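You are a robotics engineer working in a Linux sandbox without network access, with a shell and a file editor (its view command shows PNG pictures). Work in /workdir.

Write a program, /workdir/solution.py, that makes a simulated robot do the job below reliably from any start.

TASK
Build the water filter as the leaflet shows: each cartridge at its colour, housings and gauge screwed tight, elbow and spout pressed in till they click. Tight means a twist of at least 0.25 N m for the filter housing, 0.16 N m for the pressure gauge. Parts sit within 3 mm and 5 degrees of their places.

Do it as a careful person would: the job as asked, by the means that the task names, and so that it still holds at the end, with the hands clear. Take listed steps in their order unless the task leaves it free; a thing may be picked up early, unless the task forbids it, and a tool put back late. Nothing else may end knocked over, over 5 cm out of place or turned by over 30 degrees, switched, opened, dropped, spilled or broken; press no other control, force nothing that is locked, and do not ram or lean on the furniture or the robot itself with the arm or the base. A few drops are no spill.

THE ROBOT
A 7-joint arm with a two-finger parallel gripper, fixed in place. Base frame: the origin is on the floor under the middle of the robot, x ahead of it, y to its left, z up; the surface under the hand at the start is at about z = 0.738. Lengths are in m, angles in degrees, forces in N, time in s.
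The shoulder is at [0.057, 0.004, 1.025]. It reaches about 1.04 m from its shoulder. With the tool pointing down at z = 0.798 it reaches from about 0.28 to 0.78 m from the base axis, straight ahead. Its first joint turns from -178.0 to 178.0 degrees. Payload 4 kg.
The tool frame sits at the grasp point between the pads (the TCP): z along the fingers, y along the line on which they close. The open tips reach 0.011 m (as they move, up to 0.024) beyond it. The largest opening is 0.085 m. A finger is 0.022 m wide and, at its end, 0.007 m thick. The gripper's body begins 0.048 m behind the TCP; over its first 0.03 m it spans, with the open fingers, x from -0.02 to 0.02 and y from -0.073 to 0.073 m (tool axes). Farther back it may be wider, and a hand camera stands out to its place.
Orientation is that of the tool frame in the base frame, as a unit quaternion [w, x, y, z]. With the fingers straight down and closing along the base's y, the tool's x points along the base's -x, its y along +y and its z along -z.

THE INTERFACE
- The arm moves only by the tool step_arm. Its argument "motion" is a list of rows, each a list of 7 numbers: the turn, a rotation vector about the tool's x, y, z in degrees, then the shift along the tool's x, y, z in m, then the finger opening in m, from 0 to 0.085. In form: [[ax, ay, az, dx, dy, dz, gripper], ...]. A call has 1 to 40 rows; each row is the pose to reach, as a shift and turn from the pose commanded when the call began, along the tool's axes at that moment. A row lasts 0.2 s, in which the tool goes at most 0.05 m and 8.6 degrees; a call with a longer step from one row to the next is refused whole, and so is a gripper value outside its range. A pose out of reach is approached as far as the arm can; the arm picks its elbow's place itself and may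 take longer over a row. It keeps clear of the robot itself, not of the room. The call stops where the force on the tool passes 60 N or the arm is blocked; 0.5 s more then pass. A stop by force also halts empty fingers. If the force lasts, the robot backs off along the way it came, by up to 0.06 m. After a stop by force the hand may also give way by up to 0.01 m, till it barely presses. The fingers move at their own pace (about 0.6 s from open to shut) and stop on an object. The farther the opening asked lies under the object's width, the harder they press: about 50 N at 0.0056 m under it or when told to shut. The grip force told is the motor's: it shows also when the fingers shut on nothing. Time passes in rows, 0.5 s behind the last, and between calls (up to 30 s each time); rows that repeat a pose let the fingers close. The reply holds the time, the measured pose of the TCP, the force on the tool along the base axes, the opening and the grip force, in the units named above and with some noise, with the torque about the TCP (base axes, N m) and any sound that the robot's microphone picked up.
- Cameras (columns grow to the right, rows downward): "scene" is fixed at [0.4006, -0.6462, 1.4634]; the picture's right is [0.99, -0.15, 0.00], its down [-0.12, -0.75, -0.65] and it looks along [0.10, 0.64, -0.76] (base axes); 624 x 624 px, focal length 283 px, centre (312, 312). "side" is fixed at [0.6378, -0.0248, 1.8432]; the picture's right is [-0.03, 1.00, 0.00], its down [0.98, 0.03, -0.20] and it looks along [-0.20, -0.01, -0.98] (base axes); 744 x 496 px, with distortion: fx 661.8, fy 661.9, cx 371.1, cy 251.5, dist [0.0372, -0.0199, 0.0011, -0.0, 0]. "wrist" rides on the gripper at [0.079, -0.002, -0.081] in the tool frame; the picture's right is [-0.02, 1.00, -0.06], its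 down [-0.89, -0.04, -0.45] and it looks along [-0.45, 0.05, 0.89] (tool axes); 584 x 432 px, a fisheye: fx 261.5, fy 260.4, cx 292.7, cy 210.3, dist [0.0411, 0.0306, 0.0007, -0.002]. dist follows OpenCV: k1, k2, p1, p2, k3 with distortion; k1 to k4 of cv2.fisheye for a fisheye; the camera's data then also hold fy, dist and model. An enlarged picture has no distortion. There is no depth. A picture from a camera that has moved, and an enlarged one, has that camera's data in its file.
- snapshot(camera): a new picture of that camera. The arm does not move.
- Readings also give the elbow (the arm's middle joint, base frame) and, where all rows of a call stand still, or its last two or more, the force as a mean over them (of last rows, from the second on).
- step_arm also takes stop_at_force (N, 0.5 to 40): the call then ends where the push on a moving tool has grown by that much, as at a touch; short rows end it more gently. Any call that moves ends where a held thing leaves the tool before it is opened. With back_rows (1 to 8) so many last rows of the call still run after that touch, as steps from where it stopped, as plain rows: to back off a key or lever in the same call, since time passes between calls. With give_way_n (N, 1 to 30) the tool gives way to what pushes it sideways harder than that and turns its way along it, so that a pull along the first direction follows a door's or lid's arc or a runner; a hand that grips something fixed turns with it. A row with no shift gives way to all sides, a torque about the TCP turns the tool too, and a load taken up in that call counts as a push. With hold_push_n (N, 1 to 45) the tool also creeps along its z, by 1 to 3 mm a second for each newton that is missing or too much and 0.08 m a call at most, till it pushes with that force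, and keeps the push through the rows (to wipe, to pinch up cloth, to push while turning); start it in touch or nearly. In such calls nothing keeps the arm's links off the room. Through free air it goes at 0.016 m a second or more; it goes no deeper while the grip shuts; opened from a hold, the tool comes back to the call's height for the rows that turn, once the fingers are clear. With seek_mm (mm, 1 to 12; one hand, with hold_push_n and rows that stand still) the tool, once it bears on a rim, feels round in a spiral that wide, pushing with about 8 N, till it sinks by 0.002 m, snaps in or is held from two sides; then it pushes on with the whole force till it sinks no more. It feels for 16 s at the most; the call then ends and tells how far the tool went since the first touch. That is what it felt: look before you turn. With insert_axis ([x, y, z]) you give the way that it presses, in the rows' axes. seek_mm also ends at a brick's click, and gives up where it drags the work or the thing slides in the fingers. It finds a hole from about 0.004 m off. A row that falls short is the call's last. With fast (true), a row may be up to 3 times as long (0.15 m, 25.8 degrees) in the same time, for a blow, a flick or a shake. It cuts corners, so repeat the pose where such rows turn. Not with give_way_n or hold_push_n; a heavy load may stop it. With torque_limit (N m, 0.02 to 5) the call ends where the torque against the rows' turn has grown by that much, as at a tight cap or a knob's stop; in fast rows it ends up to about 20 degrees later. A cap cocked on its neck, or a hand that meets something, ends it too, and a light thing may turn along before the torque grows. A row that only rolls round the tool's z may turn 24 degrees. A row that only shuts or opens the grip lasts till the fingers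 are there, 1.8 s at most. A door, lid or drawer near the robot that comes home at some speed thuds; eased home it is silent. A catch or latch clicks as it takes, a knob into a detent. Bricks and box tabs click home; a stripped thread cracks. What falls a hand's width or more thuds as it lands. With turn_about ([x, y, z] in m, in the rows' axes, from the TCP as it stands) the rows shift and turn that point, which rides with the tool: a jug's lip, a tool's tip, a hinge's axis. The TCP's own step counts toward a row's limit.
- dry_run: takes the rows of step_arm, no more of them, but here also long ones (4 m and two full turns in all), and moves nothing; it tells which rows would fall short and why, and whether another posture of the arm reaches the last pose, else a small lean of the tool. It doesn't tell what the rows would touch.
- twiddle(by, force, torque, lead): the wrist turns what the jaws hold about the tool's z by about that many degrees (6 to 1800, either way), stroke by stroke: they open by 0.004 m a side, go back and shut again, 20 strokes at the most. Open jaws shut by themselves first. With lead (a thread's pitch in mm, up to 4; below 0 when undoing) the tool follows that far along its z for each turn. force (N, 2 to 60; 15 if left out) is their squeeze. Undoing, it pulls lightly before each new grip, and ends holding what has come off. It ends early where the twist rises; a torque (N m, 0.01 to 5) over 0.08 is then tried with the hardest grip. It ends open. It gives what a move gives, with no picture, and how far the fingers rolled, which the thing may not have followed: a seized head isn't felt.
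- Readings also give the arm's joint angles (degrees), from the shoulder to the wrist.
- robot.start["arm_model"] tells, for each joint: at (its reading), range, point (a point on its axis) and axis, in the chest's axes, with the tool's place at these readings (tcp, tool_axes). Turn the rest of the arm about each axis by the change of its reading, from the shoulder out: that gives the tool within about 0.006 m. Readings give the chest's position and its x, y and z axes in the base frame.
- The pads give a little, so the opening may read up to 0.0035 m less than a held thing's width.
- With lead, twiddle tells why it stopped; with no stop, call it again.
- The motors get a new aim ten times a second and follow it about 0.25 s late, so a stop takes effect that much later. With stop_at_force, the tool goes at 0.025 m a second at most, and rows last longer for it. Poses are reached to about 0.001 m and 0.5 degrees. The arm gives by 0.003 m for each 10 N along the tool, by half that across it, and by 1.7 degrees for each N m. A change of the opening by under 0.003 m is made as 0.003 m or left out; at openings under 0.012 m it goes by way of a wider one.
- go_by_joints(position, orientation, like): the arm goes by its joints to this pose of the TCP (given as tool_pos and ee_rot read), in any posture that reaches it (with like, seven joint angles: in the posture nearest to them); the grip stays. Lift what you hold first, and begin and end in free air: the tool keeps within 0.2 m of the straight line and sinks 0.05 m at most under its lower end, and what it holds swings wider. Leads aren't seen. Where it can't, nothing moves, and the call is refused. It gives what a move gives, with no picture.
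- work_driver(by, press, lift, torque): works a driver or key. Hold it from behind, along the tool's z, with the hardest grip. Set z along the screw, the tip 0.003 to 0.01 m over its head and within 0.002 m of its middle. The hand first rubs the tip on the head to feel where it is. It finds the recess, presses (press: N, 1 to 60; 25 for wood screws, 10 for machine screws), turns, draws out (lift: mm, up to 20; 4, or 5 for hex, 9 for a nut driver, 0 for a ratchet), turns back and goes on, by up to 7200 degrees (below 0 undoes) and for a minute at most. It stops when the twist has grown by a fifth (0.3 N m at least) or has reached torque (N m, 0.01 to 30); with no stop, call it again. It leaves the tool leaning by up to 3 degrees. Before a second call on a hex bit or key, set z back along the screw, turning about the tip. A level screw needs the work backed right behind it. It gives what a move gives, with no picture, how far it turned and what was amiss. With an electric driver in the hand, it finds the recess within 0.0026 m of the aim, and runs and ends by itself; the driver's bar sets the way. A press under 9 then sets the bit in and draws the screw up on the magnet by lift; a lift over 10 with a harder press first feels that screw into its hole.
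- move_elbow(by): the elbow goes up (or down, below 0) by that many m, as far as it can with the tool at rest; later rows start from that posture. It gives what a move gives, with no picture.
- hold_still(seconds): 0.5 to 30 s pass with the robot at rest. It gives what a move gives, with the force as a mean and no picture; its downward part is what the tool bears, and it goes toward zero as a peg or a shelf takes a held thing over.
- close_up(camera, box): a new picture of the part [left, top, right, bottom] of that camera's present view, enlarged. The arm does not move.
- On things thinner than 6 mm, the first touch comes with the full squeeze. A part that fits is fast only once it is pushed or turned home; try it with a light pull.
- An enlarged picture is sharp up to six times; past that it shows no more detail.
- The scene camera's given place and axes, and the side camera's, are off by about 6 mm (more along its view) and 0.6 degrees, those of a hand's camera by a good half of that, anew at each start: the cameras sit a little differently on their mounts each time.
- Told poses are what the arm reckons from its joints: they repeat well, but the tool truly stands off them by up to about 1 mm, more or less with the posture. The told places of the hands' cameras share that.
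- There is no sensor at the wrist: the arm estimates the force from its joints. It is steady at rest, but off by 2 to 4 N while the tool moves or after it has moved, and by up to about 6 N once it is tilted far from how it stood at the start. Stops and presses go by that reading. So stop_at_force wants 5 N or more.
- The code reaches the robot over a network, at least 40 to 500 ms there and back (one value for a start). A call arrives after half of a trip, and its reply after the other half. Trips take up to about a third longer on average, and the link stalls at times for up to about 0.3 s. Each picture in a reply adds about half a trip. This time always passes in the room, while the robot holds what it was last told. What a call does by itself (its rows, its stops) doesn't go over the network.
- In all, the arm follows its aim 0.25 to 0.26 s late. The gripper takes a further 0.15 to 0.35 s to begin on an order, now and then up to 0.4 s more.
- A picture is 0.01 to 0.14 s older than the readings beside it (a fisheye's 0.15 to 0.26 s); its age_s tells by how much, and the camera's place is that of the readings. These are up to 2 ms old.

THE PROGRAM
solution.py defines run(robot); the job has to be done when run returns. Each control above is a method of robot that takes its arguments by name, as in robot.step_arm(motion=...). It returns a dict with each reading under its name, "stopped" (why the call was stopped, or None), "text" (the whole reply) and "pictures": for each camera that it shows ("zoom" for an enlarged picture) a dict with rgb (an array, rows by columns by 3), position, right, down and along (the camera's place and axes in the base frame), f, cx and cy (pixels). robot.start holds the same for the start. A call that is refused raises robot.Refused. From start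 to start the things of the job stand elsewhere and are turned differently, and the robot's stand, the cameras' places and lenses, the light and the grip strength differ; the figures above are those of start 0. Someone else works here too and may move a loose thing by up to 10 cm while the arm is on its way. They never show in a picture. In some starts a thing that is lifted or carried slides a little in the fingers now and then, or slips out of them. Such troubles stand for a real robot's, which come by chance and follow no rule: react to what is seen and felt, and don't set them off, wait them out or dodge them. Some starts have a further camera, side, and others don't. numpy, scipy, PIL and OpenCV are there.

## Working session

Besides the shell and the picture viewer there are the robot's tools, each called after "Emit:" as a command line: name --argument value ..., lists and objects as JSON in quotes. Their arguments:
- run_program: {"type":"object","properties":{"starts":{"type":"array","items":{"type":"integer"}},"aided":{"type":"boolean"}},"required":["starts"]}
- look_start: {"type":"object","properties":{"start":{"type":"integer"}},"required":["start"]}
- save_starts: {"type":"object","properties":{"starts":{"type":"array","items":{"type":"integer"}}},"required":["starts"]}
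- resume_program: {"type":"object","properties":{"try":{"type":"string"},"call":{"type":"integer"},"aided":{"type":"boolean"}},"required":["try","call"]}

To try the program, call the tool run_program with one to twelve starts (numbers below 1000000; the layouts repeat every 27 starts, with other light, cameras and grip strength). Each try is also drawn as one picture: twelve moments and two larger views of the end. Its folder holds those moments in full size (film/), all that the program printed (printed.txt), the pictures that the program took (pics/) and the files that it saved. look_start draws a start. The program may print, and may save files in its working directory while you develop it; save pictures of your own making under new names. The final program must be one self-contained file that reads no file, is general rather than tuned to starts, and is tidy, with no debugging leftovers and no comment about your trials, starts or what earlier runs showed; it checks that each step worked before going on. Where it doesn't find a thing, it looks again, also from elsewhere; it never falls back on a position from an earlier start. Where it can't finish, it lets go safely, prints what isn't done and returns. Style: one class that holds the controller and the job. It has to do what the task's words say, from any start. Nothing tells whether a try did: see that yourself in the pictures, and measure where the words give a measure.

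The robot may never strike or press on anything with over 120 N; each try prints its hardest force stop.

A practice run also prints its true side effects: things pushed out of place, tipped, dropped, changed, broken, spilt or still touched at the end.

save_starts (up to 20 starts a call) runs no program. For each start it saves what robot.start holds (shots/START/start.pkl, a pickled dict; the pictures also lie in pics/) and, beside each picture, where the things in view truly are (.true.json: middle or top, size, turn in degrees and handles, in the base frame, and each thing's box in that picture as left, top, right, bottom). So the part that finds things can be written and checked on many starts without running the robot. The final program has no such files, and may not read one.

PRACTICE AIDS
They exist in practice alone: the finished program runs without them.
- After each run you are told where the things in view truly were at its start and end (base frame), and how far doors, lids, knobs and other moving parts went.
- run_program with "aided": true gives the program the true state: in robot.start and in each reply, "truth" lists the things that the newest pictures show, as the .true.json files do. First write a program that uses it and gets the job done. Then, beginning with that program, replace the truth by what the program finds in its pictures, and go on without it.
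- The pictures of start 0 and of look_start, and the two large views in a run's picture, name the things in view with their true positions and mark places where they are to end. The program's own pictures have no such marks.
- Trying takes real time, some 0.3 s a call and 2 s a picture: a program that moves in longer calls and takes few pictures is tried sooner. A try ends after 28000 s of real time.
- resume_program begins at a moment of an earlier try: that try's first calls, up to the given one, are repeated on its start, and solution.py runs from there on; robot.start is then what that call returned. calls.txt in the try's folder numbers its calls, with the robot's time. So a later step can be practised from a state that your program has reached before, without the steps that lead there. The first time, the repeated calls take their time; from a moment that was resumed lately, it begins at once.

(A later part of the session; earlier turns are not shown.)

View /workdir/dev/sheet.png

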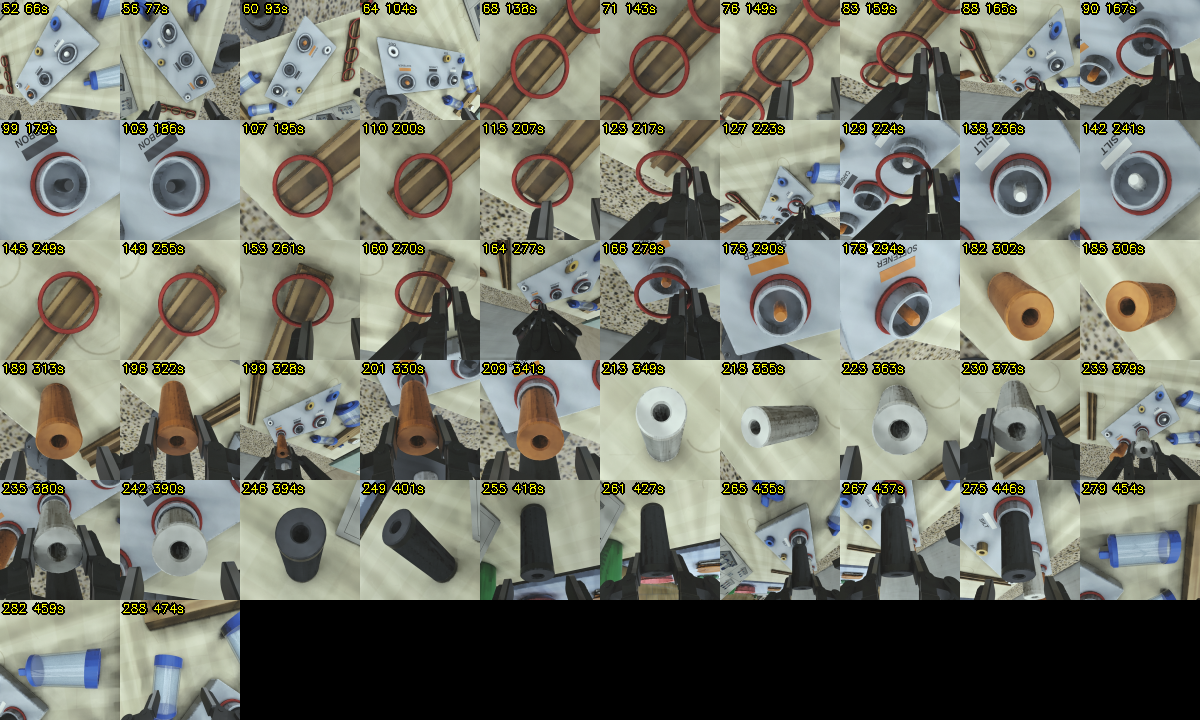

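```bash
cd /workdir && wc -l src/*.py solution.py && grep -n "colour" src/*.py
```

```text
   200 src/a_shapes.py
   340 src/b_vision.py
   227 src/c_plan.py
  1000 src/d_job.py
  1767 solution.py
  3534 total
src/b_vision.py:22:                  colours=cv2.GaussianBlur(picture["rgb"].astype(np.uint16) * 200, (0, 0), 0.8))
src/b_vision.py:23:    free = np.ones(view.colours.shape[:2], np.uint8)
src/b_vision.py:33:def tint(colours, channel):
src/b_vision.py:34:    """One channel of a view's colours: all three, their lightness, or how red, blue or dark blue they are."""
src/b_vision.py:35:    rgb = colours.astype(np.float32) / (200 * 255)
src/b_vision.py:115:        profile = tint(sample(view.colours, lines, cv2.INTER_CUBIC), channel)
src/b_vision.py:206:            flat = tint(sample(cv2.GaussianBlur(view.colours.astype(np.float32), (0, 0), blur), pixels), channel)
src/b_vision.py:330:def colour_at(views, points):
src/b_vision.py:333:        colours = sample(view.colours, project(view, points))
src/b_vision.py:334:        blue, light = (np.median(tint(colours, channel)) for channel in ("blue", "light"))
src/b_vision.py:335:        return 2 * blue, np.log((light + 0.02) / np.median(tint(view.colours[view.free > 0], "light")))
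src/b_vision.py:339:def colour_of(views, part):
src/b_vision.py:340:    return colour_at(views, apply(part.pose, 0.7 * part.shape.skin + 0.3 * part.shape.middle))
src/d_job.py:36:        self.seats = [Record(kind=kind, at=at, part=None, colour=None) for kind in PARTS
src/d_job.py:264:        """Calibrates on close views of the base and reads the colour of each cartridge's place."""
src/d_job.py:275:            seat.colour = colour_at(views, apply(self.base.pose, label * MM * self.base.scale))
src/d_job.py:310:            cartridge.colour = colour_of(best_views(views, cartridge, self.obstacles(but=cartridge), 3), cartridge)
src/d_job.py:403:        part.pose, part.score, part.colour = found[0].pose, found[0].score, colour_of(views, found[0])
src/d_job.py:885:            return min(seats, key=lambda seat: norm(seat.colour - part.colour))
```

```bash
cd /workdir && cat src/b_vision.py
```

```text
# ---------------------------------------------------------------------------------------------- seeing

def project(view, points):
    local = (np.asarray(points) - view.pose[:3, 3]) @ view.pose[:3, :3]
    if view.fisheye is None:
        plane = local[..., :2] / np.maximum(local[..., 2:], 0.005)
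    else:
        off_axis = np.arctan2(norm(local[..., :2]), local[..., 2]).clip(0, 1.6)[..., None]
        plane = unit(local[..., :2]) * off_axis * np.polyval([*view.fisheye[::-1], 1], off_axis ** 2)
    return plane * view.focal + view.centre


def make_view(picture, tool, gap, mount, load=None):
    """A picture of the wrist camera with its corrected pose and a mask of what gripper and load leave free."""
    told = shift(picture["position"])
    told[:3, :3] = np.transpose([picture["right"], picture["down"], picture["along"]])
    view = Record(pose=told @ mount, focal=np.array([picture["f"], picture.get("fy", picture["f"])]),
                  centre=np.array([picture["cx"], picture["cy"]]) - 0.5,
                  fisheye=picture["dist"] if picture.get("model") == "fisheye" else None,
                  colours=cv2.GaussianBlur(picture["rgb"].astype(np.uint16) * 200, (0, 0), 0.8))
    free = np.ones(view.colours.shape[:2], np.uint8)
    rows, columns = np.indices(free.shape)
    if view.fisheye is not None:
        free[np.hypot(columns - view.centre[0], rows - view.centre[1]) > 1.15 * view.focal[0]] = 0
    for corners in finger_solids(gap) + ([apply(load.pose, points) for points in load.shape.corners] if load else []):
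        cv2.fillConvexPoly(free, cv2.convexHull(project(view, apply(tool, corners)).astype(np.int32)), 0)
    view.free = cv2.erode(free, np.ones((9, 9)), borderValue=0)
    return view


def tint(colours, channel):
    """One channel of a view's colours: all three, their lightness, or how red, blue or dark blue they are."""
    rgb = colours.astype(np.float32) / (200 * 255)
    if channel == "rgb":
        return rgb
    red, green, blue = np.moveaxis(rgb, -1, 0)
    if channel == "light":
        return (red + green + blue) / 3
    total = red + green + blue + 0.12
    if channel == "red":
        return 2 * np.minimum(red + blue - 2 * green, 2 * (red - green).clip(0)) / total
    return 2 * (blue - red) / total - (0.2 * np.log(total) if channel == "navy" else 0)


def sample(image, pixels, method=cv2.INTER_LINEAR):
    """The image's values at an array of pixel positions."""
    grid = pixels.astype(np.float32)
    return cv2.remap(image, grid, None, method) if grid.ndim == 3 else cv2.remap(image, grid[None], None, method)[0]


def pixel_size(view, point):
    return norm(point - view.pose[:3, 3]) / view.focal[0]


def walk_outline(corners, flat, spacing):
    """Evenly spaced points on a solid's outline in a projection `flat`, and the outward normals there."""
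    first = cv2.convexHull(flat.astype(np.float32), returnPoints=False)[:, 0]
    second = np.roll(first, -1)
    sides = flat[second] - flat[first]
    marks = np.r_[0, np.cumsum(norm(sides) + 1e-9)]
    count = int(np.clip(marks[-1] / spacing, 6, 200))
    steps = (np.arange(count) + 0.5) * marks[-1] / count
    side = np.searchsorted(marks, steps) - 1
    share = ((steps - marks[side]) / np.diff(marks)[side])[:, None]
    return corners[first[side]] * (1 - share) + corners[second[side]] * share, unit(sides[side, ::-1] * (1, -1))


def outline(thing, flatten, eye, spacing):
    """Points of the thing (own frame) where its outline shows from an eye, their normals and materials."""
    shape, eye = thing.shape, apply(inverse(thing.pose), eye)
    pieces = [(*walk_outline(corners, flatten(apply(thing.pose, corners)), spacing), index)
              for index, corners in enumerate(shape.corners)
              if shape.materials[index] and (np.ptp(corners[:, 2]) or abs(unit(eye - corners[0])[2]) > 0.3)]
    points, normals = (np.vstack([piece[k] for piece in pieces]) for k in (0, 1))
    owner = np.concatenate([np.full(len(piece[0]), piece[2]) for piece in pieces])[:, None]
    materials = np.array(shape.materials, str)
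    leaves = pierce(shape, points, eye, -0.5 * MM)
    tones = np.where(np.isin(materials, BLUES), "blue", materials)
    hides = (leaves > MM) | ((leaves > -0.04) & (tones[owner] == tones))
    shown = ~(hides & (owner != np.arange(len(materials)))).any(1) | (thing.kind == "ring")
    return points[shown], normals[shown], materials[owner[shown, 0]]


def is_hidden(points, eye, things, blue=False):
    """Which points lie behind one of the things, or are blue and lie before a blue piece of one."""
    hidden = np.zeros(len(points), bool)
    for thing in things:
        if (norm(np.cross(middle_of(thing) - points, unit(eye - points))) < thing.shape.radius).any():
            back = inverse(thing.pose)
            leaves = pierce(thing.shape, apply(back, points), apply(back, eye), 0.5 * MM)
            hidden |= (leaves > 3 * MM).any(1)
            hidden |= blue & np.isfinite(leaves[:, np.isin(thing.shape.materials, BLUES)]).any(1)
    return hidden


def match_edges(view, thing, reach, others):
    """Looks for the picture's edges within `reach` (m) of the thing's outline."""
    eye, size = view.pose[:3, 3], pixel_size(view, middle_of(thing))
    points, normals, materials = outline(thing, lambda world: project(view, world), eye, max(3, 1.5 * MM / size))
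    world = apply(thing.pose, points)
    pixels = project(view, world)
    shown = (sample(view.free, pixels) > 0) & ~is_hidden(world, eye, others, np.isin(materials, BLUES))
    if shown.sum() < 6:
        return None
    points, normals, materials, pixels = points[shown], normals[shown], materials[shown], pixels[shown]
    span = min(max(reach / size, 2), 60)
    offsets = np.arange(-np.ceil(span) - 1, np.ceil(span) + 1.1, 0.5)
    steps = np.zeros((len(points), len(offsets) - 2))
    for material in set(materials):
        channel, sign = EDGES.get(material, ANY_EDGE)
        mine = materials == material
        lines = pixels[mine, None] + offsets[:, None] * normals[mine, None]
        profile = tint(sample(view.colours, lines, cv2.INTER_CUBIC), channel)
        fall = profile[:, :-2] - profile[:, 2:]
        steps[mine] = (sign * fall if sign else norm(fall)) * sample(view.free, lines)[:, 1:-1]
    before, here, after, offsets = steps[:, :-2], steps[:, 1:-1], steps[:, 2:], offsets[2:-2]
    peaks = np.where((here >= before) & (here >= after), here, 0).clip(0)
    best = (np.arange(len(points)), np.argmax(np.sqrt(peaks) * np.exp(-0.5 * (offsets / span) ** 2), 1))
    bend = np.minimum(before[best] - 2 * here[best] + after[best], -1e-6)
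    found = offsets[best[1]] + 0.25 * np.clip((before[best] - after[best]) / bend, -2, 2)
    return Record(view=view, points=points, normals=normals, materials=materials, size=size, span=span, offset=found,
                  target=(pixels * normals).sum(1) + found, strength=peaks[best] ** 2 / (peaks[best] ** 2 + 0.015 ** 2))


def agreement(view_matches):
    """From 0 to 1: how much of the outline lies on clear edges, with every material given its say."""
    if not view_matches:
        return 0.0
    hits = np.concatenate([m.strength * np.exp(-0.5 * (m.offset / max(0.6, 0.5 * MM / m.size)) ** 2)
                           for m in view_matches])
    materials = np.concatenate([m.materials for m in view_matches])
    groups = [hits[materials == material] for material in set(materials)]
    weights = [np.sqrt(len(group)) for group in groups]
    return float(np.average([group.mean() for group in groups], weights=weights) * len(hits) / (len(hits) + 5))


def fit(views, thing, slack, reaches, others=(), pivot=None, calibrate=False):
    """Moves the thing until its outline lies on the edges in all views.

    `slack` is how far it may be off (mm, degrees) along and about the axes of the pose `pivot`, or else the room's
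    axes through its middle. `reaches` is how far edges are looked for in each round (mm).
    With `calibrate`, its scale and the camera's seat on the hand are fitted too.
    """
    scale_and_seat = calibrate * np.array([0.04, 4 * MM, 4 * MM, 9 * MM, 0.4, 0.4, 0.4])
    sigma = np.r_[np.multiply(slack[:3], MM), slack[3:], scale_and_seat]
    basis = np.diag(sigma)[sigma > 0]
    pivot = shift(middle_of(thing)) if pivot is None else pivot
    in_pivot = inverse(pivot) @ thing.pose

    def unpack(state):
        values = state @ basis
        return (pivot @ shift(values[:3]) @ turn(values[3:6], 1) @ in_pivot, thing.scale * (1 + values[6]),
                shift(values[7:10]) @ turn(values[10:], 1))

    def match(state, reach):
        pose, scale, mount = unpack(state)
        moved = make_thing(thing.kind, pose, scale) if calibrate else changed(thing, pose=pose)
        pairs = [(view, match_edges(changed(view, pose=view.pose @ mount), moved, reach * MM, others))
                 for view in views]
        return changed(moved, mount=mount), [changed(m, view=view, points=m.points / scale) for view, m in pairs if m]

    def misfit(state, matches):
        pose, scale, mount = unpack(state)
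        return np.concatenate([(project(changed(m.view, pose=m.view.pose @ mount), apply(pose, m.points * scale))
                                * m.normals).sum(1) - m.target for m in matches])

    state, eye = np.zeros(len(basis)), np.eye(len(basis))
    for reach in reaches:
        matches = match(state, reach)[1]
        if not matches:
            break
        trust = np.concatenate([m.strength / max(1.0, 0.6 * MM / m.size) ** 2 * min(1, 30 / len(m.points))
                                for m in matches])
        spans = np.concatenate([np.full(len(m.points), m.span) for m in matches])
        errors = misfit(state, matches)
        slopes = np.array([misfit(state + 0.001 * step, matches) - errors for step in eye]).T / 0.001
        change = np.zeros(len(basis))
        for width in (1, 1, 0.6, 0.6, 0.4, 0.4, 0.4, 0.4):
            weights = trust / (1 + ((errors + slopes @ change) / (width * spans)) ** 2) ** 2
            change = -np.linalg.solve((slopes.T * weights) @ slopes + eye, (slopes.T * weights) @ errors + state)
        state = state + change
    fitted, matches = match(state, 1.5)
    return changed(fitted, score=agreement(matches), points_in_view=sum(len(m.points) for m in matches))


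def make_map(views, low, high, cell):
    """A piece of the table, seen from above; its layers of edges are made when they are asked for."""
    return Record(views=views, low=np.array(low[:2]), cell=cell, layers={},
                  size=(np.ceil(np.subtract(high, low)[:2] / cell / 4) * 4).astype(int))


def edge_layer(chart, height, channel):
    """The edges on which the views agree at one height, as complex numbers that hold their directions."""
    if (height, channel) not in chart.layers:
        xs, ys = np.meshgrid(*[low + (np.arange(0, size, 4) + 1.5) * chart.cell
                               for low, size in zip(chart.low, chart.size)])
        points = np.dstack([xs, ys, np.full_like(xs, height)])
        edges, weights = 0, 0.02
        for view in chart.views:
            pixels = cv2.resize(project(view, points).astype(np.float32), None, fx=4, fy=4)
            steep = cv2.resize(unit(view.pose[:3, 3] - points)[..., 2].astype(np.float32), None, fx=4, fy=4)
            weight = cv2.erode(sample(view.free, pixels), np.ones((3, 3))) * steep ** 6
            blur = 0.35 * chart.cell / pixel_size(view, points.mean((0, 1)))
            flat = tint(sample(cv2.GaussianBlur(view.colours.astype(np.float32), (0, 0), blur), pixels), channel)
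            slope = (cv2.Sobel(flat, -1, 1, 0) + 1j * cv2.Sobel(flat, -1, 0, 1)) / 8
            if channel == "rgb":
                slope = (slope ** 2).sum(2)
                edges = edges + weight * slope / (abs(slope) + 0.04 ** 2)
            else:
                edges = edges - weight * slope / np.hypot(abs(slope), 0.05)
            weights = weights + weight
        chart.layers[height, channel] = (edges / weights).astype(np.complex64)
    return chart.layers[height, channel]


def propose(chart, thing, count, others=()):
    """Slides and turns the thing's outline from above over the map; gives it at the places that match best."""
    middle = middle_of(thing) * (1, 1, 0)
    thing = changed(thing, pose=shift(-middle) @ thing.pose)
    spacing = max(2, thing.shape.radius / chart.cell / 10)
    points, normals, materials = outline(thing, lambda world: world[:, :2] / (50 - world[:, 2:]) * 50 / chart.cell,
                                         50 * Z, spacing)
    points = apply(thing.pose, points)
    spots, normals = points[:, :2] @ (1, 1j) / chart.cell, normals @ (1, 1j)
    border = int(abs(spots).max()) + 2
    keys = [(round(z / chart.cell / 2) * chart.cell * 2, EDGES_FROM_ABOVE.get(material, ANY_EDGE)[0])
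            for z, material in zip(points[:, 2], materials)]
    layers = {key: np.pad(edge_layer(chart, *key), border) for key in set(keys)}
    layers = {key: (layer.real.copy(), layer.imag.copy()) for key, layer in layers.items()}
    signs = np.array([EDGES_FROM_ABOVE.get(material, ANY_EDGE)[1] for material in materials])
    shares = np.array([np.sum(materials == material) ** -0.5 for material in materials])
    width, height = chart.size
    best, best_yaw = np.zeros((2, height, width), np.float32)
    is_round = thing.kind in ROUND and abs(thing.pose[2, 2]) > 0.99
    for yaw in np.linspace(0, 360, 1 if is_round else int(2.5 * border), endpoint=False):
        spin = np.exp(1j * np.radians(yaw))
        wanted = np.where(signs, signs * normals * spin, (normals * spin) ** 2) * shares / shares.sum()
        total = np.zeros((height, width), np.float32)
        for key, spot, direction in zip(keys, np.round(spots * spin) + border * (1 + 1j), wanted):
            window = np.s_[int(spot.imag):int(spot.imag) + height, int(spot.real):int(spot.real) + width]
            cv2.scaleAdd(layers[key][0][window], direction.real, total, total)
            cv2.scaleAdd(layers[key][1][window], direction.imag, total, total)
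        best_yaw[total > best] = yaw
        best = np.maximum(best, total)
    rows, columns = np.nonzero((best == cv2.dilate(best, np.ones((5, 5)))) & (best > 0.1))
    peaks = (changed(thing, hint=float(score), pose=shift([*(chart.low + chart.cell * np.array([column, row])), 0])
                     @ turn(Z, best_yaw[row, column]) @ thing.pose)
             for score, row, column in sorted(zip(best[rows, columns], rows, columns), reverse=True))
    return list(islice((peak for peak in peaks if is_possible(peak, others)), count))


def is_possible(thing, others):
    """Whether the thing is within the work area and not inside another one."""
    offset = (middle_of(thing) - SHOULDER)[:2]
    if thing.kind == "leaflet" and angle(thing.pose[:2, 1], offset) > 70:
        return False
    if thing.kind == "ring":
        cores = apply(thing.pose, thing.shape.middle + 0.0265 * thing.scale * CIRCLE[::6])
    else:
        cores = apply(thing.pose, [corners.mean(0) for corners in thing.shape.corners] + [thing.shape.middle])
    depths = -distance_to(thing, cores)
    return 0.2 < norm(offset) < 1.05 and not any(
        np.mean(distance_to(other, cores) < depths / 2) > 0.3 or distance_to(thing, middle_of(other)) < 0
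        for other in others if other.kind != "ring" or thing.kind == "ring")


def visibility(view, thing, others):
    """The share of a thing that neither the gripper nor other things hide in a view."""
    points = apply(thing.pose, thing.shape.skin[::5])
    return np.mean(sample(view.free, project(view, points)) * ~is_hidden(points, view.pose[:3, 3], others))


def best_views(views, thing, others, count=4):
    """The views that show the thing most fully and from nearest by."""
    middle = middle_of(thing)
    return sorted(views, key=lambda view: -visibility(view, thing, others) ** 2 / pixel_size(view, middle))[:count]


def resting(kind, attitude, floor, scale):
    """The thing as it lies in an attitude on a level surface."""
    lowest = apply(attitude, make_thing(kind, attitude, scale).shape.cloud)[:, 2].min()
    return make_thing(kind, shift((floor - lowest) * Z) @ attitude, scale)


def attitudes(kind):
    """The ways in which a thing can lie on a level surface."""
    upright, lying, inverted = np.eye(4), turn(Y, 90), turn(Y, 180)
    return {"cartridge": [upright, lying], "housing": [upright, lying @ turn(Z, 45)],
            "gauge": [upright, lying, turn(Y, 56), inverted],
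            "elbow": [turn(X, 90 * side) @ turn(Z, 9 * side) for side in (1, -1)],
            "spout": [turn(Y, 92.5 * side) for side in (1, -1)]}.get(kind, [upright])


def odd_attitudes(kind):
    """Attitudes all round, for a thing that leans on another."""
    if kind in ROUND:
        return [turn(Y, tilt) for tilt in range(0, 91 if kind in ("ring", "cartridge") else 181, 15)]
    if kind == "spout":
        return [turn(Y, tilt) @ turn(Z, spin) for tilt in range(56, 129, 12) for spin in (0, 25, -25, 180, 155, 205)]
    return [turn(Y, tilt) @ turn(Z, spin) for tilt in range(30, 151, 20) for spin in range(0, 360, 30)]


def settle(views, guesses, others):
    """Fits each guess in the views that show it best; gives the distinct results, the most credible first."""
    fitted = []
    for guess in guesses:
        chosen = best_views(views, guess, others)
        for spin in (0, 45, 90, 135) if guess.kind == "housing" else (0,):
            thing = fit(chosen, changed(guess, pose=guess.pose @ turn(Z, spin)), guess.slack, (7, 5, 3, 2, 1.5), others)
            thing.score *= min(1, np.mean([visibility(view, thing, others) for view in chosen[:2]]) / 0.25)
            fitted.append(thing)
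    return distinct(sorted(fitted, key=doubt))


def doubt(thing):
    return -thing.score * np.sqrt(thing.hint)


def distinct(things):
    """Leaves out the things that overlap one before them."""
    kept = []
    for thing in things:
        if is_possible(thing, kept) and all(norm(middle_of(thing) - middle_of(other)) > 0.03 for other in kept):
            kept.append(thing)
    return kept


def colour_at(views, points):
    """How warm and how light the pictures are at these points, measured against each picture as a whole."""
    def in_view(view):
        colours = sample(view.colours, project(view, points))
        blue, light = (np.median(tint(colours, channel)) for channel in ("blue", "light"))
        return 2 * blue, np.log((light + 0.02) / np.median(tint(view.colours[view.free > 0], "light")))
    return np.median([in_view(view) for view in views], axis=0)


def colour_of(views, part):
    return colour_at(views, apply(part.pose, 0.7 * part.shape.skin + 0.3 * part.shape.middle))
```

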